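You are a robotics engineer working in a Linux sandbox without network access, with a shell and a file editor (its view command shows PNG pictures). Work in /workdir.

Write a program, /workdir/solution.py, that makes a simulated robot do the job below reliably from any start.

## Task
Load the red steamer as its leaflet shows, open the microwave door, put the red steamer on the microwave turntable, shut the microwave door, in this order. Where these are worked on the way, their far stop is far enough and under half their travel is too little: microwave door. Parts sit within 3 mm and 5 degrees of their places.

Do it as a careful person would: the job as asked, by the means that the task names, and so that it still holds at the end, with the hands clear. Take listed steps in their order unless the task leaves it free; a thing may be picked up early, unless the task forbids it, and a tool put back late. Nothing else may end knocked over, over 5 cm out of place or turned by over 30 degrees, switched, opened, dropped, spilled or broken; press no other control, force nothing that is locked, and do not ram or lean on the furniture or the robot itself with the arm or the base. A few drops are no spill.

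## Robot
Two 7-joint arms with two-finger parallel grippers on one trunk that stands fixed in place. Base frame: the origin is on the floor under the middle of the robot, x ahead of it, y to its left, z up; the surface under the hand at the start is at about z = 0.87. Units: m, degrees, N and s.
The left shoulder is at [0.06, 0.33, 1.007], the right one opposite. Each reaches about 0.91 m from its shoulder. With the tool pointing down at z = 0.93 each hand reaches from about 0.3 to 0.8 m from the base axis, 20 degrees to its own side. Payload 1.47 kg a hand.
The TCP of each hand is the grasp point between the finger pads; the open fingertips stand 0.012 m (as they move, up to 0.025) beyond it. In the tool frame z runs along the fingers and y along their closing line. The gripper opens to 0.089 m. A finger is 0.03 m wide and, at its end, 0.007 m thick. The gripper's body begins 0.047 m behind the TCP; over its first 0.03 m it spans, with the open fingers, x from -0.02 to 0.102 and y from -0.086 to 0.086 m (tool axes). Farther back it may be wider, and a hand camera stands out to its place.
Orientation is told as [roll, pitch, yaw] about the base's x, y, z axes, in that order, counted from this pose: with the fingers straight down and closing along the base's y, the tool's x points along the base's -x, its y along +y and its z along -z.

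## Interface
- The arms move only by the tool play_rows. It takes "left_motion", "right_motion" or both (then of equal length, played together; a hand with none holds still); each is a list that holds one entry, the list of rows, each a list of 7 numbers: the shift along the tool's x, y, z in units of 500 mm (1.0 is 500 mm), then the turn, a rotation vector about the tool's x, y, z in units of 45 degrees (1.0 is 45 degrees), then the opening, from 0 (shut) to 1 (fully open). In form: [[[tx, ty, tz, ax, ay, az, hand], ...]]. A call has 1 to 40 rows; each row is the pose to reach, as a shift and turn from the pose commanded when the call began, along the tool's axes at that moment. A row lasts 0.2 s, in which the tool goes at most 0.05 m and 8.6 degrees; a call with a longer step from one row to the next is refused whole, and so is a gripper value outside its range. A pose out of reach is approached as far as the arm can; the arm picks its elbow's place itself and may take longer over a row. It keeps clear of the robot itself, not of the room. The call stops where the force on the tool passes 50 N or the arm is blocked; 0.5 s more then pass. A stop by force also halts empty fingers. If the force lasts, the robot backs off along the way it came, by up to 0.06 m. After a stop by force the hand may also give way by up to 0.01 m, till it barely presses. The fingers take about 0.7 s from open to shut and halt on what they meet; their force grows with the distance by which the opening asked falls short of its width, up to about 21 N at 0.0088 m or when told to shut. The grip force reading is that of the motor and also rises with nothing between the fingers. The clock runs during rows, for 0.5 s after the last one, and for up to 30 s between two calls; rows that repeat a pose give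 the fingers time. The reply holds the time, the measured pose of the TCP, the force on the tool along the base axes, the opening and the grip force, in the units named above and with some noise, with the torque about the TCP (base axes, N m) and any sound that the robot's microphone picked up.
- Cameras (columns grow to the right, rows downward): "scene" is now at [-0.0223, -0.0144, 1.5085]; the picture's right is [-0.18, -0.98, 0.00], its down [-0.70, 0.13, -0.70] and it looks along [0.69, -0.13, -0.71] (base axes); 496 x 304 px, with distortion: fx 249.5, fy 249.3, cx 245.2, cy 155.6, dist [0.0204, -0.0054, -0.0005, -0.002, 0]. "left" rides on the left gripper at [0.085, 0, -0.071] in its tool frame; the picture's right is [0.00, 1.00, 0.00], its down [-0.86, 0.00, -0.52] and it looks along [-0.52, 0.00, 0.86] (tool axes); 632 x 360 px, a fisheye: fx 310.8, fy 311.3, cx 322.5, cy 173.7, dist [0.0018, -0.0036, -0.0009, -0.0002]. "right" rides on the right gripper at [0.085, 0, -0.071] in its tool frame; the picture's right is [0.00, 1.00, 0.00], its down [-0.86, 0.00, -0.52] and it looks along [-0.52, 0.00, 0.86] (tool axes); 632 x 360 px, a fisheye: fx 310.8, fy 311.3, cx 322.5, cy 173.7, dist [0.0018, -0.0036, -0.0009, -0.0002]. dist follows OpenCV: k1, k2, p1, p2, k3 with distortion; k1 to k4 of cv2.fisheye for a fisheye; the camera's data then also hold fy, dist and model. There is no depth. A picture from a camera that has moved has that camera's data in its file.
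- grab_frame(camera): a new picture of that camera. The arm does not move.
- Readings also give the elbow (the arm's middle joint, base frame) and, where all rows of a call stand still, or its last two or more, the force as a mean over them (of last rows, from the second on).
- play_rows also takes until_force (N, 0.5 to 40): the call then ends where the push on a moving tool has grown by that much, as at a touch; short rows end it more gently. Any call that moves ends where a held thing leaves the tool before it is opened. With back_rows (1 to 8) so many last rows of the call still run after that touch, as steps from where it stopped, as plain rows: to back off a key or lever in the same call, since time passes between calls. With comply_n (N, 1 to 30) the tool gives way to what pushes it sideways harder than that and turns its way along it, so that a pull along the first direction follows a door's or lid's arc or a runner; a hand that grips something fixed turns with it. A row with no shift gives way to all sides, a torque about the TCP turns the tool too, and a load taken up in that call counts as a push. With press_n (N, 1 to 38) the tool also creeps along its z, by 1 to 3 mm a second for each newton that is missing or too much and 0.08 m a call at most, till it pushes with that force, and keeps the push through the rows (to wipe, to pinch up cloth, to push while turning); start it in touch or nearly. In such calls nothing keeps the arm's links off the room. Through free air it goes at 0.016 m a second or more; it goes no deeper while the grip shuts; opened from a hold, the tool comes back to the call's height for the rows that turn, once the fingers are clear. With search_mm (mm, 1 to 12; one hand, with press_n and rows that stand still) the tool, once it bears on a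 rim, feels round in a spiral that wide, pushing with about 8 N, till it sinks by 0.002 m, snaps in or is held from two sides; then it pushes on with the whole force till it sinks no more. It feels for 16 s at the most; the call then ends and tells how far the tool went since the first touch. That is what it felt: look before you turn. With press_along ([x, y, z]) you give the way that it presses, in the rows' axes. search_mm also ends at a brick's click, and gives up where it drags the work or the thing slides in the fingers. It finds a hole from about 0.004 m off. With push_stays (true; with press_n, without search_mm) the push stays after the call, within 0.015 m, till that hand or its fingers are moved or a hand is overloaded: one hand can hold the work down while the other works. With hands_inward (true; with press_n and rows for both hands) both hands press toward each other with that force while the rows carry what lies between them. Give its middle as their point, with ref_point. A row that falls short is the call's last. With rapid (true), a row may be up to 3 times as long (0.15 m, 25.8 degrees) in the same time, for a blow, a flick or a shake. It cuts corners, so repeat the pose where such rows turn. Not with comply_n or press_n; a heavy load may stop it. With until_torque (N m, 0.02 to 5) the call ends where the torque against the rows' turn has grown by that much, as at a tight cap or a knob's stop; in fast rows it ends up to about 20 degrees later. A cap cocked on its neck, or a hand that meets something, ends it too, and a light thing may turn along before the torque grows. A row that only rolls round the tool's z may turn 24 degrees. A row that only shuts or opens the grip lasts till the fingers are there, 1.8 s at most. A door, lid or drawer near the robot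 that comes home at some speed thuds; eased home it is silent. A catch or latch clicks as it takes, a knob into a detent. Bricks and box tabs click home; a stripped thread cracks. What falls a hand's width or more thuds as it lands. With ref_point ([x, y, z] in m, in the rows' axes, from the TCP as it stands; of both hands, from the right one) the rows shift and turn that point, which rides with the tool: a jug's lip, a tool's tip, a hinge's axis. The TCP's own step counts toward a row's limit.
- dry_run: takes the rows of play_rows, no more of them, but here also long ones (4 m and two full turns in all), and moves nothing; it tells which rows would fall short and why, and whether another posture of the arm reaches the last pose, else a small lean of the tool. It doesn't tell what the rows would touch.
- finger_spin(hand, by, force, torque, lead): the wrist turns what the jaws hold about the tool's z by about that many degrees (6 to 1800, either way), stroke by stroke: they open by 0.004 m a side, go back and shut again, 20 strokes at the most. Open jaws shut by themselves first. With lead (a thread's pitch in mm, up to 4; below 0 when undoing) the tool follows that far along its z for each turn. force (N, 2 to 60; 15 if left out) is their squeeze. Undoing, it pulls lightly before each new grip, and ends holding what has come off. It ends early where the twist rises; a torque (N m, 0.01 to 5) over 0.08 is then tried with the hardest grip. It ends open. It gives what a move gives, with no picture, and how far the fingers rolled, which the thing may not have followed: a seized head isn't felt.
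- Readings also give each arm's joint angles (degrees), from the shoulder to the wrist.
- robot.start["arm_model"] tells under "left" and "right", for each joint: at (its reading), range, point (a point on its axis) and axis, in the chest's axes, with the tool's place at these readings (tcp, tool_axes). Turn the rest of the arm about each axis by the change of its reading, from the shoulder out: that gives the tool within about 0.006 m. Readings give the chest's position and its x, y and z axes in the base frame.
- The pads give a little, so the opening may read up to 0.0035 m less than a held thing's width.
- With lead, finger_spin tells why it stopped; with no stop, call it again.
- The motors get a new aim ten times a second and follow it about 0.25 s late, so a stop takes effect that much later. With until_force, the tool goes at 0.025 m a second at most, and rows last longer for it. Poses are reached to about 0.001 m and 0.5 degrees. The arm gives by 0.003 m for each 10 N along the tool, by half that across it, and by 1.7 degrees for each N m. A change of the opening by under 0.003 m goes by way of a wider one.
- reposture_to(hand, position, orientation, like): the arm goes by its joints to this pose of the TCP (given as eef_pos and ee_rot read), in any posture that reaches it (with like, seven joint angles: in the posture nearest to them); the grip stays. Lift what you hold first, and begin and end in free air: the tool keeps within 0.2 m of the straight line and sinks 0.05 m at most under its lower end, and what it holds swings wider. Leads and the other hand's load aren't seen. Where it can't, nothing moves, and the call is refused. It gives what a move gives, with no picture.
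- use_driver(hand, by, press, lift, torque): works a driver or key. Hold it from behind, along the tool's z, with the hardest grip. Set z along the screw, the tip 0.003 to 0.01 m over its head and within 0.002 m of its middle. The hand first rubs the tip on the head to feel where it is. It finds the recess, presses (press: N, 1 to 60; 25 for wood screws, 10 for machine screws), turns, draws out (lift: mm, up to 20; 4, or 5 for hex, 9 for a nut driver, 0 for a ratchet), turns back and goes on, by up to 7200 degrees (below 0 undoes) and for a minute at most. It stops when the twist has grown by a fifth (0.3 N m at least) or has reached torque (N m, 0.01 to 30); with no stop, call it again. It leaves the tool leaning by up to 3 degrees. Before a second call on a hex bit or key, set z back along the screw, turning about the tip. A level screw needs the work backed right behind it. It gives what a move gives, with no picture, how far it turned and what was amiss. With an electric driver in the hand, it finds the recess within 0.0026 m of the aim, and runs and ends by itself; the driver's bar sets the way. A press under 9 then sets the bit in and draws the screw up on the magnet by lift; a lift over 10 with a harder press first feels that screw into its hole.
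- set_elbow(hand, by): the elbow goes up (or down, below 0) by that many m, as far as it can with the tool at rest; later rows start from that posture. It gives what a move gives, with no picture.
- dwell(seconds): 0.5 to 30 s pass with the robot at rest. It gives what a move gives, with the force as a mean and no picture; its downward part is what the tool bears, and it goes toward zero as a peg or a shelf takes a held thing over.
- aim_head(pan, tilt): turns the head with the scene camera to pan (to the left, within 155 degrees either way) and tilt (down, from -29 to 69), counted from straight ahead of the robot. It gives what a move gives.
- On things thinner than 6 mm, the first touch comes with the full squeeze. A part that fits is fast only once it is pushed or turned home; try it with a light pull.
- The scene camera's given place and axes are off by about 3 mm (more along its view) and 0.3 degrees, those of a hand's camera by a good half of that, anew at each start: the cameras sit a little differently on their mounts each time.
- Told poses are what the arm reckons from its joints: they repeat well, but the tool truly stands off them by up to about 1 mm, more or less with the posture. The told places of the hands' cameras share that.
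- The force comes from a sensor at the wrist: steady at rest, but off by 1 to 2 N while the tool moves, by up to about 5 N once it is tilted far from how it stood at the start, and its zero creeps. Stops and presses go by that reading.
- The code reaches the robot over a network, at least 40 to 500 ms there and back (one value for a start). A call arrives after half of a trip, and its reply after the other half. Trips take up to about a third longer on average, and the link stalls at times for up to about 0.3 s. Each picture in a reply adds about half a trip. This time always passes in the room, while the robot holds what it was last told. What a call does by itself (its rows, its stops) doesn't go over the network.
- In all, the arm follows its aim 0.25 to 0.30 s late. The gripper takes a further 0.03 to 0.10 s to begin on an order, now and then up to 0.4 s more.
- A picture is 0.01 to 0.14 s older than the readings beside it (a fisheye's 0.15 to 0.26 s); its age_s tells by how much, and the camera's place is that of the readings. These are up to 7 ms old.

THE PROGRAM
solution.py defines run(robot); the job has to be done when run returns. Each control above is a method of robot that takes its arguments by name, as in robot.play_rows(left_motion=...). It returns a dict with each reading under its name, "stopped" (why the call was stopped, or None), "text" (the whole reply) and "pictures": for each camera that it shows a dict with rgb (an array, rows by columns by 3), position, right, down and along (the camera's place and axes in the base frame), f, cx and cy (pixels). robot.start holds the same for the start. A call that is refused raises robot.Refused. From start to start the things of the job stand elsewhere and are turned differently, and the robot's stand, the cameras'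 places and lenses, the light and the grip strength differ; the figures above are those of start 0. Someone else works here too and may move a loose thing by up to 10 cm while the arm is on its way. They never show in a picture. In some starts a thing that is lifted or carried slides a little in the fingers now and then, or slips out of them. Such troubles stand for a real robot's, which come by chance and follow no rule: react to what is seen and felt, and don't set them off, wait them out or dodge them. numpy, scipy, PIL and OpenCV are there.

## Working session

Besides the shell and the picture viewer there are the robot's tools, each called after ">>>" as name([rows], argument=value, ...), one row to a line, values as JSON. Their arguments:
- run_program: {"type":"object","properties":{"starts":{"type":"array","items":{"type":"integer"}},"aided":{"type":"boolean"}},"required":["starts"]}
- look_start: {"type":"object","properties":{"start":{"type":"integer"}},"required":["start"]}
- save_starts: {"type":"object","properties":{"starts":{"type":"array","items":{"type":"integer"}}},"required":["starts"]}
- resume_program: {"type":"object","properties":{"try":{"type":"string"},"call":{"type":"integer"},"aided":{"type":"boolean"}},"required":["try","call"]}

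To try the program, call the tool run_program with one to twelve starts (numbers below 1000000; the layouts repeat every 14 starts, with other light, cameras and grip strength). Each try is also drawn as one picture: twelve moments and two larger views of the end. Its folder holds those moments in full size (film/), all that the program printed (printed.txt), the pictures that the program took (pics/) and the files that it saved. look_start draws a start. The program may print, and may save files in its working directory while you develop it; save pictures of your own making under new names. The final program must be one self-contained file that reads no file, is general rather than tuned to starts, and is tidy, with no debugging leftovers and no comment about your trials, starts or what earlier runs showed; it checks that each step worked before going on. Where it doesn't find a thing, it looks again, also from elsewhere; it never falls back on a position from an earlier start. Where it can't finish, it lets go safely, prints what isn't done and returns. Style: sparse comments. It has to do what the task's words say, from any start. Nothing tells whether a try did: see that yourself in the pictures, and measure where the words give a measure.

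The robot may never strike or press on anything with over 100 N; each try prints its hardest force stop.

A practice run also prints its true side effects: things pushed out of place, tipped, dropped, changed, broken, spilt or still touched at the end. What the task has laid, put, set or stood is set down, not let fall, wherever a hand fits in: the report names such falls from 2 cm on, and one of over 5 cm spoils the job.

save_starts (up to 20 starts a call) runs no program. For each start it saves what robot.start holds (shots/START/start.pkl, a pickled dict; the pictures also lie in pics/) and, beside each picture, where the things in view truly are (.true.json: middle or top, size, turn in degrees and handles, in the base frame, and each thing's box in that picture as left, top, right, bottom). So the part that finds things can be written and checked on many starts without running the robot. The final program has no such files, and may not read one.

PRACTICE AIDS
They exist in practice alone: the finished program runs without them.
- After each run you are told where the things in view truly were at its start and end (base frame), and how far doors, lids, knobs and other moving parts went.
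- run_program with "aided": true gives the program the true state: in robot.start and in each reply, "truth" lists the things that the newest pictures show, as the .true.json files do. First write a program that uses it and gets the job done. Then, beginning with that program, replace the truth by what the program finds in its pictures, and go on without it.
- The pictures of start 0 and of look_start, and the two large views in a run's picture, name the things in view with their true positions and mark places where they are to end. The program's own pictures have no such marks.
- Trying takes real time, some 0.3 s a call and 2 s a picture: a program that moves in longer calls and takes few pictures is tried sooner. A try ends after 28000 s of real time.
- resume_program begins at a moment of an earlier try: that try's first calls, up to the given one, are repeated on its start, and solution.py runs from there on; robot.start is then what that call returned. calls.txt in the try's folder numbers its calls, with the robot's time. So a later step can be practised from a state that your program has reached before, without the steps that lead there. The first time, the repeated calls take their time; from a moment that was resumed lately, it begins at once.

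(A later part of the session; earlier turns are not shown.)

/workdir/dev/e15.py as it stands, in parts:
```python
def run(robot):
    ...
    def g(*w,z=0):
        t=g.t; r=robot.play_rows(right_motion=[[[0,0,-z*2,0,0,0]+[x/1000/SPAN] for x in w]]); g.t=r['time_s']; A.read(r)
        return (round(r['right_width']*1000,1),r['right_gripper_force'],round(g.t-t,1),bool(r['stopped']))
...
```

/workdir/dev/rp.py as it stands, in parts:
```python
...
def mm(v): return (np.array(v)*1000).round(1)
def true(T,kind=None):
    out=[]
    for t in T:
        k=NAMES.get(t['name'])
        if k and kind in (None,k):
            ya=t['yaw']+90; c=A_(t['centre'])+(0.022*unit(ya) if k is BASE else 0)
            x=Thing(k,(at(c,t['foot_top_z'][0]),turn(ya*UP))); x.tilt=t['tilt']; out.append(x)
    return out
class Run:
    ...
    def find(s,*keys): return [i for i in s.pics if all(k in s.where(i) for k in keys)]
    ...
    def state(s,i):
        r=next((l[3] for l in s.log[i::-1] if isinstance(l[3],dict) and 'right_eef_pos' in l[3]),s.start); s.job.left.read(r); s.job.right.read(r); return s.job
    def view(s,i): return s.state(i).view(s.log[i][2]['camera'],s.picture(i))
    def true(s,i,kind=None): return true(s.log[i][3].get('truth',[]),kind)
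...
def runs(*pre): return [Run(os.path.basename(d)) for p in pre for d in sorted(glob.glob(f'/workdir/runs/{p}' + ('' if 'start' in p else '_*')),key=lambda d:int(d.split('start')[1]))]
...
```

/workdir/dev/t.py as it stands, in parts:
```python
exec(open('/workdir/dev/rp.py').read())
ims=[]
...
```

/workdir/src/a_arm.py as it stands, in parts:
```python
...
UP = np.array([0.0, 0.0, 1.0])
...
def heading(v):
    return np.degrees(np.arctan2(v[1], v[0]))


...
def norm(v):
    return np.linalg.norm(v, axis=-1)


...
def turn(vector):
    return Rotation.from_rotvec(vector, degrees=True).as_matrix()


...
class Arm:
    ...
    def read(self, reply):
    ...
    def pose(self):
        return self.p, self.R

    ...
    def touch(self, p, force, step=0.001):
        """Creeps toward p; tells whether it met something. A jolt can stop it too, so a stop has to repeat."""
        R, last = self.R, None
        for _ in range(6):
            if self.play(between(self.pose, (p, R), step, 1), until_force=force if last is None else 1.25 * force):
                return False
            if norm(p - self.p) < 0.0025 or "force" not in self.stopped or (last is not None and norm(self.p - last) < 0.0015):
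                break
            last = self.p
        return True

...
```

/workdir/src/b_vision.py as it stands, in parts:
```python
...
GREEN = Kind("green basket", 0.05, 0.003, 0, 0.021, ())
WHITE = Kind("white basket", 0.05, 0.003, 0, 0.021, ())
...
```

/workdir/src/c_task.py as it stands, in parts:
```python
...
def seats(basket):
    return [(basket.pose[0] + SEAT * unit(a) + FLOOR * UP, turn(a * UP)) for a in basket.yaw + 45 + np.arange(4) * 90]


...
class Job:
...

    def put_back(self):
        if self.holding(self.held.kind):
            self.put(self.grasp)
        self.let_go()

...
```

View /workdir/dev/v/a.png

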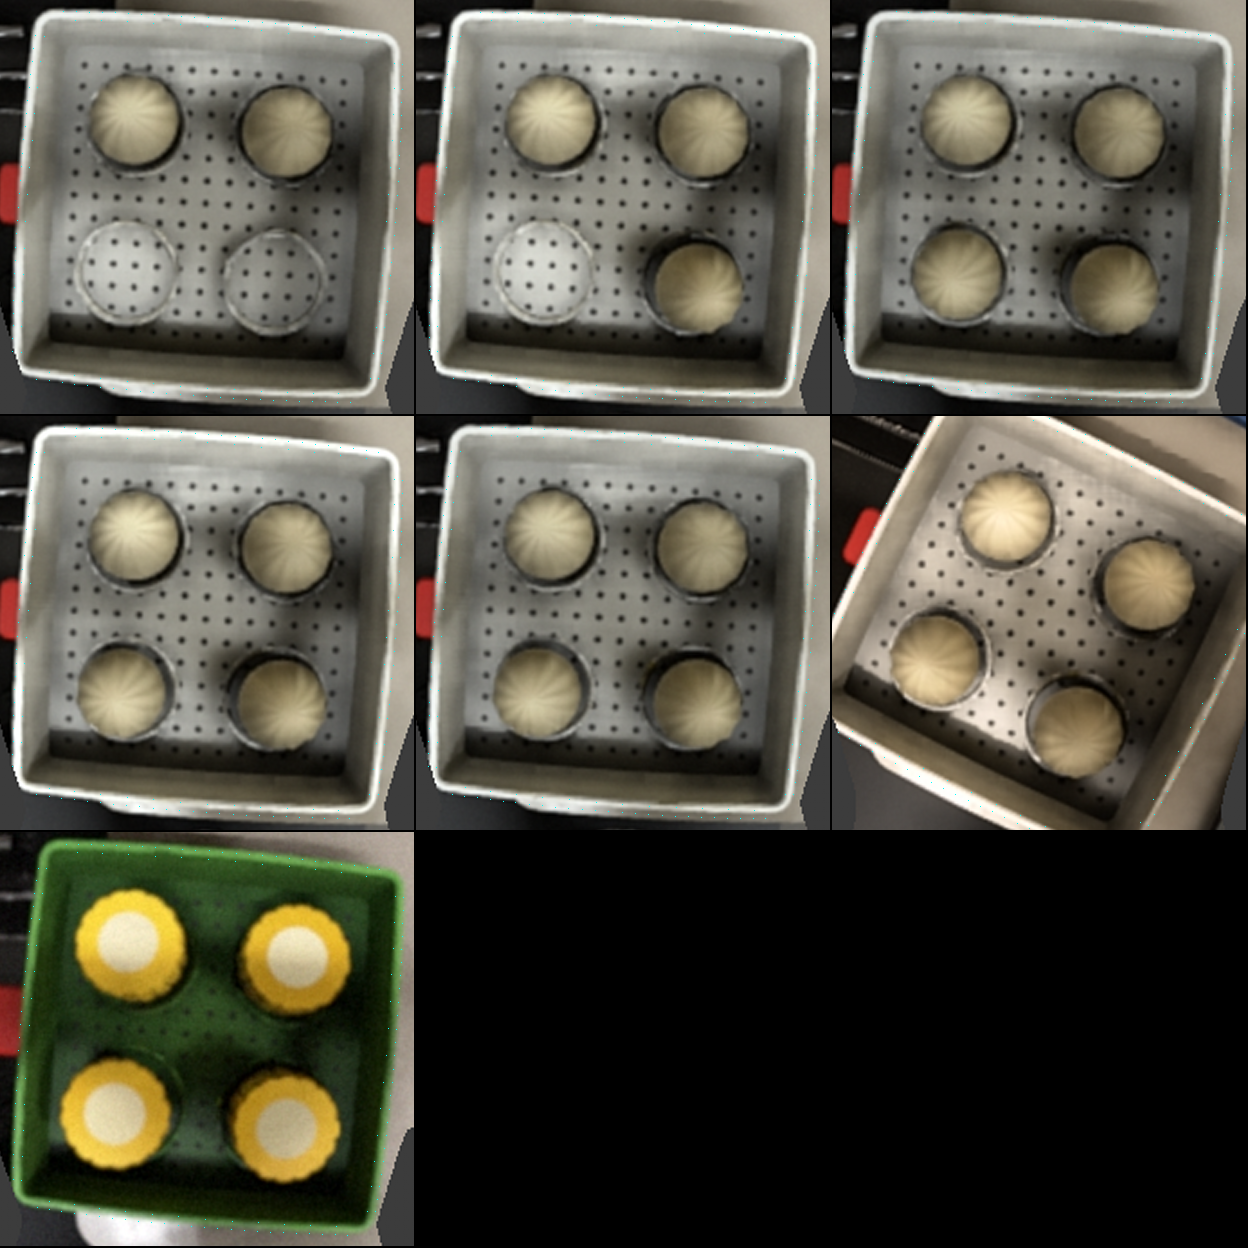

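```bash
cd /workdir && export OMP_NUM_THREADS=1; cat > dev/place.py <<'E'
exec(open('/workdir/dev/rp.py').read())
ALL={}
for r in runs(*sys.argv[1:]):
    out=[]
    for i in r.find('fill','put'):
        g=max(k for k in range(i) if r.log[k][1][-3:-1]==['pick','grip']); n=max(k for k in r.find('pick') if k<g)
        e=min(k for k in range(i,len(r.log)) if 'let_go' in r.log[k][1])-1; c=min([k for k in r.find('recheck') if k>e],default=None)
        if c is None or 'put_back' in r.log[e][1]: continue
        G,P,E=(r.state(k).right.pose for k in (g,i,e))
        t0=min(r.true(n),key=lambda t:norm(t.middle-G[0]-.015*G[1][:,2])); t1=min(r.true(i,t0.kind),key=lambda t:norm(t.middle-P[0])); t2=min(r.true(c,t0.kind),key=lambda t:norm(t.middle-E[0]))
        if norm(t1.middle-P[0])>.04: continue
        B=max((t for t in r.true(c) if t.kind in (GREEN,WHITE)),key=lambda t:t.pose[0][2]); seat=min(seats(B),key=lambda s:norm(s[0]-t2.pose[0]))[0]
        k=min(k for k in range(i,e+1) if r.log[k][1][-3:-1]==['lower','touch']); a=r.state(k-1).right; row=A_(r.log[k][2]['right_motion'][0][-1]); rel=a.p+a.R@row[:3]*.5-.014*UP
        F=turn((heading(E[1][:,1])+90)*UP); foot=E[0]+E[1]@((t1.pose[0]-P[0])@P[1])
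        v=[np.degrees(np.arccos(-E[1][2,2])),*mm((E[0]-rel)@F),*mm((foot-E[0]+rel-seat)@F),*mm((t2.pose[0]-seat)@F)[:2],t2.tilt]
        ALL.setdefault(t0.kind.name,[]).append(v)
        if norm(v[7:9])>1.9 or v[9] or abs(v[3])>2.5: print(r.name,e,t0.kind.name[:3],np.round(v,1))
print('lean | arm-release xyz | planned foot-seat xyz | final xy | tilt')
for k,a in ALL.items(): print(k,len(a),'\n',np.mean(a,0).round(1),'\n',np.std(a,0).round(1))
E
python3 dev/place.py 026
```

```text
026_start98 128 cor [ 0.4  0.4 -0.2  2.6 -0.6 -0.5 -3.5 -0.7  0.1  0. ]
026_start100 301 dum [ 0.4 -0.2 -0.4  1.7 -0.9  1.  -3.4 -2.1  0.7  0. ]
026_start100 359 dum [ 0.3 -0.5 -0.2  1.6 -2.5 -0.4 -2.  -2.9  0.   0. ]
026_start101 159 cor [ 0.2 -0.1 -0.9  0.1 -1.   0.  -0.2 -1.4 -1.4  0. ]
026_start102 353 dum [ 0.4 -0.1  0.3  1.6 -3.   0.2 -2.2 -2.9 -0.   0. ]
026_start104 151 cor [11.9  0.6  0.1  3.9 -0.1 -0.9  0.3 -0.  -0.   0. ]
026_start105 154 cor [12.2 -0.2  0.   3.2  0.9 -0.6 -3.3  1.4 -0.   0. ]
026_start108 166 cor [ 0.   0.4 -0.6  2.9 -0.1 -0.2 -3.4  0.7 -0.7  0. ]
026_start108 222 cor [11.9 -0.5 -0.2  3.5 -0.4 -0.1 -3.2 -0.  -0.   0. ]
026_start109 158 cor [12.   0.7  0.6  3.1 -2.1  0.6 -3.2 -1.4  0.8  0. ]
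026_start109 333 dum [ 0.4  0.  -0.1  0.6  0.   2.3 -0.5 -0.   2.   0. ]
026_start110 217 cor [ 0.5  0.1  0.7  0.5 -1.5  0.7 -0.6 -1.5  1.4  0. ]
026_start110 274 cor [ 0.4 -0.4  0.5  3.9 -1.6  1.3 -0.2 -0.7  0.7  8. ]
026_start111 217 cor [ 0.1 -0.4  0.1 -1.1  0.8 -2.1  0.9  0.7 -2.1  0. ]
lean | arm-release xyz | planned foot-seat xyz | final xy | tilt
corn 44 
 [ 5.6  0.1 -0.   0.7  0.   0.2 -0.6  0.   0.1  0.2] 
 [8.2 0.3 0.4 1.4 0.8 0.8 1.3 0.8 0.8 1.2]
dumpling 45 
 [ 1.   0.  -0.   1.  -0.8  0.2 -1.3 -0.6  0.   0. ] 
 [3.  0.3 0.2 0.5 0.9 0.8 1.1 0.8 0.7 0. ]
```

```bash
cd /workdir && export OMP_NUM_THREADS=1; cat > dev/t.py <<'E'
exec(open('/workdir/dev/rp.py').read())
r=Run('026_start102'); print(r.log[441][3]['text'][-420:]); print(r.log[438][3]['text'][-300:])
for r in runs('026'):
    print(r.name,[(x['right_eef_pos'][2],k['until_force'],''.join(c for c in (x['stopped'] or '').split('N')[0] if c in '0123456789.')[-4:],x['text'].partition('heard: ')[2][:4]) for n,w,k,x in r.log if 'insert' in w and 'touch' in w][1:])
# pick error of round things
E={}
for r in runs('026'):
    for n in r.find('fill','pick'):
        g=next((k for k in range(n,n+7) if r.log[k][1][-3:-1]==['pick','grip']),None)
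        if g is None or r.log[n+1][1][-2]!='touch': continue
        G=r.state(g).right.pose; t=min(r.true(n),key=lambda t:norm(t.middle-G[0])); F=turn((heading(G[1][:,1])+90)*UP)
        if G[1][2,2]<-.999: d=mm((t.middle-G[0])@F); d[0]-=4*np.sign(d[0]); E.setdefault((t.kind.name,float(t.pose[0][2])),[]).append(d)
for k,a in E.items(): print(k,len(a),np.mean(a,0).round(1),np.std(a,0).round(1),np.array(a)[:,0].round(1))
E
python3 dev/t.py
```

```text
, 84.6, 5.3]
right_elbow: [-0.124, -0.345, 1.2409]
right joints allow a turn about the tool's z of: [270.0, -280.0]
chest position: [0.0, 0.0001, 1.0071]
chest axes: [[1.0, 0.0, 0.0], [0.0, 1.0, 0.0], [0.0, 0.0, 1.0]]
head pan, tilt: [-11.4, 46.3]
heard: pop
stopped in row 8 (right hand): the force on the tool changed by as much as was asked; the commanded pose now lies on the row's line, as far along as the tool got
position: [0.0, 0.0001, 1.0071]
chest axes: [[1.0, 0.0, 0.0], [0.0, 1.0, 0.0], [0.0, 0.0, 1.0]]
head pan, tilt: [-11.4, 46.3]
heard: snap
stopped in row 20 (right hand): the force on the tool changed by as much as was asked; the commanded pose now lies on the row's line, as far along as the tool got
026_start98 [(1.0361, 6, '19', 'snap'), (1.0361, 7.5, '6', ''), (1.036, 12, '8', ''), (1.0361, 15.0, '', '')]
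026_start99 [(1.0375, 6, '19', 'snap'), (1.0375, 7.5, '6', ''), (1.0375, 12, '9', ''), (1.0375, 15.0, '10', '')]
026_start100 [(1.0374, 6, '19', 'snap'), (1.0374, 7.5, '6', ''), (1.0373, 12, '9', ''), (1.0373, 15.0, '9', '')]
026_start101 [(1.0356, 6, '20', 'snap'), (1.0357, 7.5, '6', ''), (1.0357, 12, '8', ''), (1.0356, 15.0, '', '')]
026_start102 [(1.036, 6, '20', 'snap'), (1.0359, 7.5, '6', ''), (1.036, 12, '8', ''), (1.0359, 15.0, '8', 'pop\n')]
026_start104 [(1.035, 6, '20', 'snap'), (1.0349, 7.5, '5', ''), (1.0347, 12, '', '')]
026_start105 [(1.0372, 6, '18', 'snap'), (1.0372, 7.5, '6', ''), (1.0371, 12, '9', ''), (1.0371, 15.0, '9', '')]
026_start107 []
026_start108 [(1.0358, 6, '19', 'snap'), (1.0361, 7.5, '6', ''), (1.0358, 12, '8', ''), (1.0357, 15.0, '', '')]
026_start109 [(1.0402, 6, '19', 'snap'), (1.0402, 7.5, '6', ''), (1.0402, 12, '9', ''), (1.0399, 15.0, '', '')]
026_start110 [(1.0364, 6, '20', 'snap'), (1.0366, 7.5, '6', ''), (1.0364, 12, '9', ''), (1.0362, 15.0, '', '')]
026_start111 [(1.0358, 6, '20', 'snap'), (1.0358, 7.5, '6', ''), (1.0358, 12, '8', ''), (1.0357, 15.0, '', '')]
('corn', 0.87) 3 [ -0.7   0.8 -18. ] [0.2 0.6 1.3] [-0.9 -0.8 -0.4]
('corn', 0.874) 26 [ -0.    0.3 -16.2] [1.  0.6 0.8] [ 0.2  0.7 -0.5  0.2 -0.4 -1.8 -1.1 -0.3  0.8  0.  -1.   0.7  0.1  0.2 -0.6  0.3  0.   0.1 -0.2  0.1 -1.  -1.3 -1.2  1.3  2.2  2.3]
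('dumpling', 0.874) 34 [ -0.5  -0.  -14.9] [0.8 0.8 0.7] [-0.6 -0.2  0.6 -0.3 -1.6  0.2 -0.9 -1.1 -2.3 -1.9 -0.6 -0.5 -1.1 -1.4 -1.4 -0.1  0.7  0.1 -0.1 -0.5 -0.9 -0.1 -0.1  0.5 -0.4  0.6 -0.7  0.5 -1.5 -0.9 -0.5 -1.4  1.3  1.1]
('dumpling', 0.87) 7 [ -0.9   0.4 -14.8] [1.  1.  1.1] [-1.7 -2.2 -0.3 -1.8 -0.6 -0.3  0.7]
('dumpling', 0.948) 1 [ -0.1  -1.3 -15.4] [0. 0. 0.] [-0.1]
```

```bash
cd /workdir; wc -l src/*; cat src/c_task.py | sed -n 1,420p
```

```text
  371 src/a_arm.py
  293 src/b_vision.py
  766 src/c_task.py
 1430 total


# ---------------------------------------------------------------- handling

class Thing:
    def __init__(self, kind, pose):
        self.kind, self.pose = kind, pose

    @property
    def middle(self):
        return self.pose[0] + self.pose[1][:, 2] * self.kind.height / 2

    @property
    def yaw(self):
        return heading(self.pose[1][:, 0])

    @property
    def upright(self):
        return self.pose[1][2, 2] > 0.8

    @property
    def radius(self):
        return self.kind.width / 2 if self.kind.solids else HALF

    def overlaps(self, other):
        return norm((self.middle - other.middle)[:2]) < 0.8 * (self.radius + other.radius)

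    def blocks(self):
        p, top = self.middle, self.middle[2] + self.kind.height / 2
        if self.kind.solids:
            return [post(p, self.radius, 0, top) if self.upright else post(p, 1.4 * self.radius, 0, p[2] + self.radius)]
        if self.kind is LID:
            return [block(p, (HALF, HALF), 0, top + 0.002, self.yaw), post(p, LID.width / 2, 0, top + 0.02)]
        walls = [block(p + WALL * unit(a), (HALF - WALL, HALF), 0, top, a) for a in self.yaw + np.arange(4) * 90]
        return walls + [block(p - 0.092 * unit(self.yaw), (0.022, 0.016), top - 0.024, top, self.yaw)] * (self.kind is BASE)

    def balls(self):
        if self.kind.solids:
            return np.array([(0, 0, self.kind.height / 2, 1.1 * self.radius)])
        spots = list(itertools.product((-0.053, -0.018, 0.018, 0.053), repeat=2)) + [(-0.095, 0)] * (self.kind is BASE)
        return np.array([(x, y, 0.018, 0.022) for x, y in spots])


def twins(kind, pose):
    """The poses in which a thing looks the same."""
    same = [(pose[0], pose[1] @ turn(a * UP)) for a in range(0, 360, 15 if kind.solids else 360 if kind is BASE else 90)]
    return same + [compose(twin, (kind.height * UP, DOWN)) for twin in same if kind is CORN]


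def holds(kind, upright):
    """Ways to hold a thing: a cost, and the tool's pose in the thing's frame."""
    def hold(tips, yaw, lean, depth=0.0):
        return backed((tips, down(yaw, lean, yaw)), tip_length(kind.width) - depth)

    if not upright and kind is DUMPLING:
        return [(0, hold(0.011 * UP, 0, -115, 0.008))]
    if not upright:
        return [(0, hold(0.02 * UP, 0, lean, depth)) for lean, depth in ((60, 0.0035), (90, 0.008), (-90, 0.008))]
    ways = []
    for lean in (0, 12, 24, 36):
        if kind is PLUG or (kind is DUMPLING and lean):
            sites = [(lean / 3000 * unit(0), 0)]
        elif kind.solids:
            sites = [(offset * unit(0), 0) for offset in (-0.004, 0.004)]
        elif kind is LID:
            sites = [(0 * UP, yaw) for yaw in (0, 30, 60)]
        else:
            sites = [(WALL * unit(wall), wall + side) for wall in ((0, 90, -90) if kind is BASE else (0,)) for side in (90, -90)]
        ways += [(lean * 4e-4, hold(site + (kind.tips + 0.013 * np.sin(np.radians(lean))) * UP, yaw, lean)) for site, yaw in sites]
    return ways


def nest(layer):
    return layer.pose[0] + (layer.kind.height - NEST) * UP, turn(layer.yaw * UP)


def seats(basket):
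    return [(basket.pose[0] + SEAT * unit(a) + FLOOR * UP, turn(a * UP)) for a in basket.yaw + 45 + np.arange(4) * 90]


def with_handle(pose, views):
    """The pose of a red square turned to suit its handle; None where it has none."""
    patch = np.array([[(x, y + k, 0.026) for x in (-0.106, -0.098, -0.09) for k in (-0.007, 0.007)] for y in (-0.04, 0, 0.04)])
    for _, R in twins(LID, pose):
        rgb = np.concatenate([view.sample(pose[0] + patch @ R.T) for view in views], 1)
        one_side, middle, other_side = colour_mask(BASE, rgb).sum(1) / (np.isfinite(rgb[..., 0]).sum(1) + 0.5)
        if middle - min(one_side, other_side) > 0.5:
            return pose[0], R
    return None


def spot(kinds, views, centre, half, z, least):
    """Where the views show things of these kinds standing at about the height z: (score, thing)."""
    hits = []
    for kind in kinds:
        for score, pose in (spot_rounds if kind.solids else spot_squares)(kind, views, centre, half, z):
            pose = with_handle(pose, views) if kind is BASE else pose
            if pose and score > least:
                hits.append((score + 0.2 * (kind is BASE), Thing(kind, pose)))
    return hits


def surest(hits):
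    """The best of the hits that can all be true together."""
    found = []
    for _, thing in sorted(hits, key=lambda hit: -hit[0]):
        if thing.kind is PLUG and any(other.kind is CORN and thing.overlaps(other) for _, other in hits):
            continue  # the pale core of a cob
        if not any(thing.overlaps(other) or (other.kind is thing.kind and not thing.kind.solids) for other in found):
            found.append(thing)
    return found


def pleated(view, foot):
    """Whether a dumpling shows its pleated top."""
    rings = np.array([foot + r * unit(np.arange(0, 360, 4.0)) + z * UP for r, z in ((0.009, 0.027), (0.011, 0.026), (0.013, 0.024))])
    grey = np.log(view.sample(rings).mean(-1) + 10).mean(0)
    return not norm(np.abs(np.fft.rfft(grey)[10:19])) < 0.45


def refine(thing, view):
    """Fits a thing closely; gives the share of its outline that agrees."""
    model = edge_model(thing.kind)
    if thing.kind.solids:
        swing = 0, 0, 0 if thing.upright else 10
        thing.pose, share = fit(model, thing.pose, [view], (0.003, 0.003, 0), swing, (0.003, 0.002), swell=0.0002)
        if thing.kind is DUMPLING and not pleated(view, thing.pose[0]):
            overturned = compose(thing.pose, (DUMPLING.height * UP, DOWN))
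            thing.pose, share = fit(model, overturned, [view], (0.003, 0.003, 0), 0, (0.003, 0.002), tolerance=0.0015)
    else:
        pose = fit(model, thing.pose, [view], (0.005, 0.005, 0.002), (0, 0, 3), (0.005, 0.003))[0]
        thing.pose, share = fit(model, pose, [view], 0.003, 1.5, (0.003, 0.002))
    return share


def perforated(view, centre):
    """Whether the steam holes of a basket's floor show at a place."""
    grey = cv2.GaussianBlur(np.log(Plan([view], centre, 0.013, centre[2], 0.0005).rgb.mean(-1) + 10), (0, 0), 1.2)
    lines = np.ones((11, 1)), np.ones((1, 11)), np.eye(8), np.eye(8)[::-1]
    dots = np.min([ndimage.black_tophat(grey, footprint=line) for line in lines], 0)
    return np.percentile(dots[8:-8, 8:-8], 95) > 0.05


def locate(kinds, view, centre, half, z, guesses=()):
    """The things that one close picture shows, fitted."""
    least = 1.25 if kinds[0].solids else 1.05
    hits = spot(kinds, [view], centre, half, z, 0.25) + [(0.35, Thing(t.kind, t.pose)) for t in guesses]
    shares = [refine(thing, view) for _, thing in hits]
    return surest([(score + 2 * share, thing) for (score, thing), share in zip(hits, shares) if share > 0.7 and score + share > least])


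# ---------------------------------------------------------------- the job

# Keep-out zones in the microwave's frame (x, y, z ranges): counter, side counter, tall cabinet,
# microwave, wall cupboard, and the strips of counter with other things on them.
ZONES = np.array([(-0.19, 0.6, -1.5, 0.55, 0, COUNTER), (-0.435, -0.1, -1.5, -0.204, 0, COUNTER), (-0.195, 0.6, 0.49, 1.2, 0, 2),
                  (-0.008, 0.4, -0.103, 0.416, 0, 1.185), (0.105, 0.6, -1.5, 0.55, 1.3, 2),
                  (0.225, 0.6, -0.5, 0, 0, 0.93), (0.255, 0.6, -0.5, 0, 0, 1.15),
                  (-0.115, -0.022, -0.6, -0.44, 0, 0.97), (-0.105, 0.6, -1.5, -0.58, 0, 0.97), (-0.03, 0.2, -0.6, -0.47, 0, 0.895),
                  (0.15, 0.6, -1.5, -0.48, 0, 1.15), (-0.1, 0.6, -1.5, -0.9, 0, 1.15)])
SURVEY = [(-0.1, -0.12), (0.05, -0.22), (0.05, -0.42), (-0.11, -0.42), (-0.11, -0.26), (-0.27, -0.33), (-0.27, -0.58), (-0.27, -0.82)]
SIGHT = np.array([-0.517, 0.0, 0.856])
HOOK = np.array([0.0, -0.048, 0.0125])
HANDLE = np.array([-0.097, 0.0, 0.017])
BORE = 0.016
ENTRY = 15
# The fingertips' way in the microwave: distance from the turntable's middle, height over it, step.
STROKE = [(0.182, 0.037, 0.02), (0.145, 0.036, 0.002), (0.13, 0.03, 0.002), (0.12, 0.026, 0.002), (0.114, 0.026, 0.002),
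          (0.14, 0.042, 0.005), (0.22, 0.052, 0.02), (0.31, 0.052, 0.02)]
ROUNDS = (CORN, DUMPLING, PLUG)


class Job:
    def __init__(self, robot):
        self.robot = robot
        self.left, self.right = Arm(robot, "left", self.room), Arm(robot, "right", self.room)
        self.left.other, self.right.other = self.right, self.left
        self.offsets = {camera: np.zeros(6) for camera in ("scene", "left", "right")}
        self.oven = self.site = self.held = self.grasp = None
        self.door = 0.0
        self.loose, self.stack = [], []

    def point(self, x, y, z):
        return self.oven[0] + self.oven[1] @ (x, y, z)

    @property
    def top(self):
        return [t for t in self.stack if not t.kind.solids][-1]

    def door_frame(self, angle):
        R = turn(-angle * UP)
        return compose(self.oven, (HINGE - R @ HINGE, R))

    def room(self, without=()):
        yaw = heading(self.oven[1][:, 0])
        blocks = [block(self.point((x0 + x1) / 2, (y0 + y1) / 2, 0), ((x1 - x0) / 2, (y1 - y0) / 2), z0, z1, yaw)
                  for x0, x1, y0, y1, z0, z1 in ZONES]
        p, R = self.door_frame(self.door)
        blocks.append(block(p + R @ (0.02, 0.205, 0), (0.02, 0.205), 0.9, DOOR_TOP, yaw - self.door))
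        return blocks + [b for t in self.loose + self.stack if t not in (self.held, *without) for b in t.blocks()]

    # ------------------------------------------------------------ looking

    def view(self, camera, picture=None):
        picture = picture or self.robot.grab_frame(camera=camera)["pictures"][camera]
        hidden = [group for arm in (self.left, self.right) if camera in (arm.side, "scene") for group in arm.covers(camera)]
        return View(picture, self.offsets[camera], hidden)

    def look(self, point, distance=0.2, around=0, leans=(31, 18, 45, 60)):
        """A picture of a point from the right hand; `around` turns the camera from the far side of the hand."""
        arm = self.right
        yaws = heading(point - arm.chain.shoulder) + around + np.array([0, -25, 25, -50, 50, -80, 80])
        for extra, lean, yaw in itertools.product((0, 0.06), leans, yaws):
            R = down(yaw, lean, yaw)
            pose = point - R @ (EYE + (distance + extra) * SIGHT), R
            if hand_gaps([pose], SPAN, self.room())[0] > 0.012 and arm.plan([pose]):
                if not arm.travel(pose):
                    raise Trouble("the right arm has met something")
                if arm.opening < SPAN:
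                    arm.grip(SPAN)
                return self.view("right")
        raise Trouble(f"no view of {np.round(point, 2)}")

    def park(self, arm):
        side = np.sign(arm.chain.shoulder[1])
        arm.travel((np.array([0.26, 0.32, 1.39]), down(-30)) if side > 0 else (np.array([0.33, -0.6, 1.2]), down(-40)))

    def find_microwave(self):
        views = [self.view(camera, picture) for camera, picture in self.robot.start["pictures"].items()]
        for pan in (10, 35, -15, None):
            score, pose = spot_microwave(views)
            if score > 0.2:
                self.oven, share = fit(face_model(FACE), pose, views, (0.02, 0.02, 0), (0, 0, 1), (0.02, 0.012, 0.008), tolerance=0.004)
                if share > 0.45:
                    return
            if pan is not None:
                self.robot.aim_head(pan=pan, tilt=35)
                self.left.move(self.left.p + (0, 0.04, 0.01), down(-10, 45, -10))
                views = [self.view("scene"), self.view("left")]
        raise Trouble("the microwave is not seen")

    def measure_microwave(self):
        for distance in (0.24, 0.28, 0.21):
            views = [self.look(self.point(0, y, z), distance, around, (85, 70))
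                     for y, z, around in ((0.22, 1.03, -25), (0.01, 1.08, -45), (0.01, 0.99, -10))]
            pose, share = fit(face_model(FACE), self.oven, views, (0.01, 0.01, 0), (0, 0, 2), (0.012, 0.006, 0.003, 0.002))
            if share > 0.45:
                self.oven = pose
                return
        raise Trouble("the microwave's face is not seen clearly")

    def measure_edge(self):
        """Finds the stack's site, where the handle stands out over the side counter's edge and fingers fit above and below it."""
        model = face_model(np.array([(x, 0, 0, 0, 1, 0, 1, 0, 0, 0.1, 0.1, 0.1) for x in np.arange(-0.09, 0.09, 0.003)]))
        guess = self.point(-0.3, ZONES[1, 3], COUNTER), self.oven[1]
        for around in (0, -60, 60):
            view = self.look(guess[0] - 0.03 * guess[1][:, 1], 0.24, around)
            edge, share = fit(model, guess, [view], (0, 0.05, 0), (0, 0, 3), (0.035, 0.012, 0.004), tolerance=0.0015)
            if share > 0.7:
                self.site = compose(edge, (np.array([-0.015, -0.063, 0.0]), turn(-90 * UP)))
                return
        raise Trouble("the counter's edge is not seen")

    def calibrate(self):
        """Finds how the right camera sits on its mount, from views all round the base."""
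        for _ in range(3):
            base = self.find(BASE)[0]
            views = [self.look(base.middle, distance, around) for distance, around in ((0.2, -110), (0.26, -55), (0.2, 0), (0.26, 55), (0.2, 110))]
            model, saved = edge_model(BASE), self.offsets["right"].copy()
            pose = at(base.pose[0], COUNTER), turn(base.yaw * UP)
            pose = fit(model, pose, views, (0.005, 0.005, 0), (0, 0, 3), (0.008, 0.004, 0.002, 0.002), calibrate=True)[0]
            if min(fit(model, pose, [view], 0, 0, (0.002,))[1] for view in views) > 0.7:
                return
            self.offsets["right"][:] = saved
        raise Trouble("the views of the base don't agree")

    def is_loose(self, thing):
        """Whether a thing stands on the working part of the counter, apart from the stack."""
        zones, under, above = self.room()[:len(ZONES)], *(np.array([[*thing.middle[:2], z, 0]]) for z in (0.5, COUNTER + 0.04))
        return clearance(under, zones[:2]) < 0 < clearance(above, zones[2:]) and not any(map(thing.overlaps, self.stack[:1]))

    def survey(self, around=0):
        views = [self.look(self.point(x, y, COUNTER), 0.31, around) for x, y in SURVEY]
        kinds = [kind for kind in (BASE, GREEN, WHITE, LID) if all(layer.kind is not kind for layer in self.stack)]
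        squares = surest(spot(kinds, views, self.point(-0.2, -0.6, 0), (0.3, 0.55), COUNTER + 0.002, 0.28))
        rounds = surest(spot(ROUNDS, views, self.point(-0.09, -0.27, 0), (0.35, 0.35), COUNTER + 0.002, 0.34))
        self.loose = [t for t in squares + rounds if self.is_loose(t) and not any(t is not s and t.overlaps(s) for s in squares)]

    def examine(self, thing, around):
        """Looks closely where a thing was; gives the thing as it is now, with the picture."""
        kind, centre = thing.kind, thing.middle
        view = self.look(centre + kind.height / 2 * UP, 0.17 if kind.solids else 0.21, around)
        self.loose.remove(thing)
        kinds, half, guesses = (ROUNDS, 0.14, []) if kind.solids else ([kind], 0.2, [thing])
        seen = [t for t in locate(kinds, view, centre, half, COUNTER + 0.002, guesses) if self.is_loose(t)]
        self.loose = seen + [t for t in self.loose if not any(t.overlaps(s) and t.radius < 2 * s.radius for s in seen)]
        return next((t for t in seen if t.kind is kind and norm(t.middle - centre) < 0.03), None), view

    def find(self, kind):
        for around in (0, -50, 50):
            for _ in range(8):
                known = [t for t in self.loose if t.kind is kind]
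                if not known:
                    break
                thing, view = self.examine(known[0], around)
                if thing:
                    return thing, view
            self.survey(around)
        raise Trouble(f"no {kind.name} is found")

    def recheck(self):
        """Looks at the stack's top layer, wherever the stack is now; gives the picture."""
        layer = self.top
        for distance, around in ((0.2, 0), (0.3, 0), (0.2, -60), (0.2, 60)):
            view = self.look(layer.pose[0] + layer.kind.height * UP, distance, around)
            for seen in locate([layer.kind], view, layer.pose[0], 0.22, layer.pose[0][2], [layer]):
                shift = at(seen.pose[0] - layer.pose[0], 0)
                R = turn(wrap(seen.yaw - layer.yaw, 360 if layer.kind is BASE else 90) * UP)
                motion = compose((layer.pose[0] + shift, R @ layer.pose[1]), inverse(layer.pose))
                for thing in self.stack:
                    thing.pose = compose(motion, thing.pose)
                if norm(shift) < 0.02 and distance < 0.25:
                    return view
        raise Trouble(f"the {layer.kind.name} is not seen on the stack")

    # ------------------------------------------------------------ picking and placing

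    def choose(self, thing, places):
        """The hold that suits both the thing's place and one of the new places, with the tool's poses there."""
        arm, kind, blocks = self.right, thing.kind, self.room([thing])
        blocks[:2] = [b - 0.008 * np.eye(8)[2] for b in blocks[:2]]

        def ranked(poses, hold, spare, enough):
            tools = [compose(twin, hold) for pose in poses for twin in twins(kind, pose)]
            tools = [(p, R) for p, R in tools if abs(R[2, 1]) < 0.12 and R[2, 2] < -0.4]
            gaps = np.min([hand_gaps([backed(tool, by) for tool in tools], kind.width + spare, blocks) for by in (0, 0.03, 0.06)], 0) if tools else []
            twists = [abs(wrap(heading(R[:, 1]) + 90 - heading(p - arm.chain.shoulder))) for p, R in tools]
            return sorted(((min(gap, enough) - 1e-5 * twist, tool) for gap, twist, tool in zip(gaps, twists, tools) if gap > 0.001),
                          key=lambda option: -option[0])

        def reachable(options):
            for merit, tool in options[:16]:
                for ease, _ in arm.plan([backed(tool, 0.06), tool, raised(tool, 0.075)]):
                    return merit + 0.3 * min(ease - 0.08, 0), tool
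            return -1, None

        best = -0.5, None
        for cost, hold in holds(kind, thing.upright):
            grasps, releases = ranked([thing.pose], hold, 0.014, 0.008), ranked(places, hold, 0.006, 0.008)
            if grasps and releases and grasps[0][0] + releases[0][0] - cost > best[0]:
                (first, grasp), (second, release) = reachable(grasps), reachable(releases)
                if first + second - cost > best[0]:
                    best = first + second - cost, (grasp, release)
        return best[1]

    def pick(self, thing, view, grasp):
        """Takes a thing after a last look; tells whether it is in the hand."""
        arm, kind, model = self.right, thing.kind, edge_model(thing.kind)
        arm.grip(kind.width + 0.014)
        if not arm.travel(backed(grasp, 0.06), grasp, raised(grasp, 0.075)):
            return False
        arm.settle(*backed(grasp, 0.06))
        near, hold = self.view("right"), compose(inverse(thing.pose), grasp)
        pose = fit(model, thing.pose, [view, near], 0.003, 0, (0.003, 0.002))[0]
        if fit(model, pose, [near], 0, 0, (0.002,))[1] < 0.55 or norm((pose[0] - thing.pose[0])[:2]) > 0.003:
            return False
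        thing.pose, grasp = pose, compose(pose, hold)
        arm.touch(grasp[0], 4, 0.004)
        if norm(arm.p - grasp[0]) < 0.003 and arm.settle(*grasp):
            arm.grip(kind.squeeze)
            if self.holding(kind):
                self.held, self.grasp, arm.load = thing, grasp, moved(thing.balls(), *inverse(hold))
                return True
        arm.grip(kind.width + 0.014)
        arm.move(*backed(grasp, 0.06), step=0.012)
        return False

    def holding(self, kind):
        """What the opening tells. It can't tell of a dumpling, which the next look into the basket accounts for."""
        return kind is DUMPLING or max(0.001, kind.width - 0.004) < self.right.width < kind.width + 0.004

    def lower(self, release):
        """Brings the held thing down till it stands, which is early if it has slid in the fingers; tells whether it does."""
        arm, p, soft = self.right, release[0], self.held.kind is DUMPLING
        arm.settle(at(p, arm.p[2]), release[1])
        force, beyond = (3.5, 0.002) if soft else (6, 0.006)
        met = arm.touch(p + 0.014 * UP, force, 0.004) or arm.touch(p - beyond * UP, force)
        return (met or soft) and arm.p[2] < p[2] + 0.022 and self.holding(self.held.kind)

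    def insert(self, release):
        """Feels for the lid's bore with the plug and pushes it in."""
        arm = self.right
        for nudge in [0 * UP, *(0.0025 * unit(np.arange(45, 360, 90)))]:
            p = release[0] + nudge
            if not self.lower((p, release[1])):
                break
            arm.touch(p - 0.008 * UP, 12)
            if "snap" in arm.sounds or arm.p[2] < p[2] + 0.009:
                return True
            arm.move(arm.p + 0.005 * UP)
        return False

    def still_there(self, layer, lookout):
        if norm(self.right.p - lookout[0]) > 0.01:
            self.right.move(*lookout, step=0.02)
        return fit(edge_model(layer.kind), layer.pose, [self.view("right")], 0.001, 0, (0.003, 0.002))[1] > 0.5

    def put(self, release, support=None):
        """Sets the held thing down, after a look past it to see that the layer which is to bear it is still there."""
        arm, kind = self.right, self.held.kind
        above = raised(release, 0.075)
        asides = [0.1 * self.site[1][:, 0], -0.06 * at(above[1][:, 0], 0)] if support and not kind.solids else [0]
        lookouts = [(above[0] + aside, above[1]) for aside in asides]
        arm.move(*raised(arm.pose, 0.07), step=0.012)
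        if not (self.holding(kind) and arm.travel(*lookouts, above, release, backed(release, 0.06))):
            return False
        if support and not any(self.still_there(support, lookout) for lookout in lookouts):
            return False
        if not (arm.move(*above, step=0.02) and arm.move(*raised(release, 0.06 if kind in (CORN, DUMPLING) else 0.035))):
            return False
```

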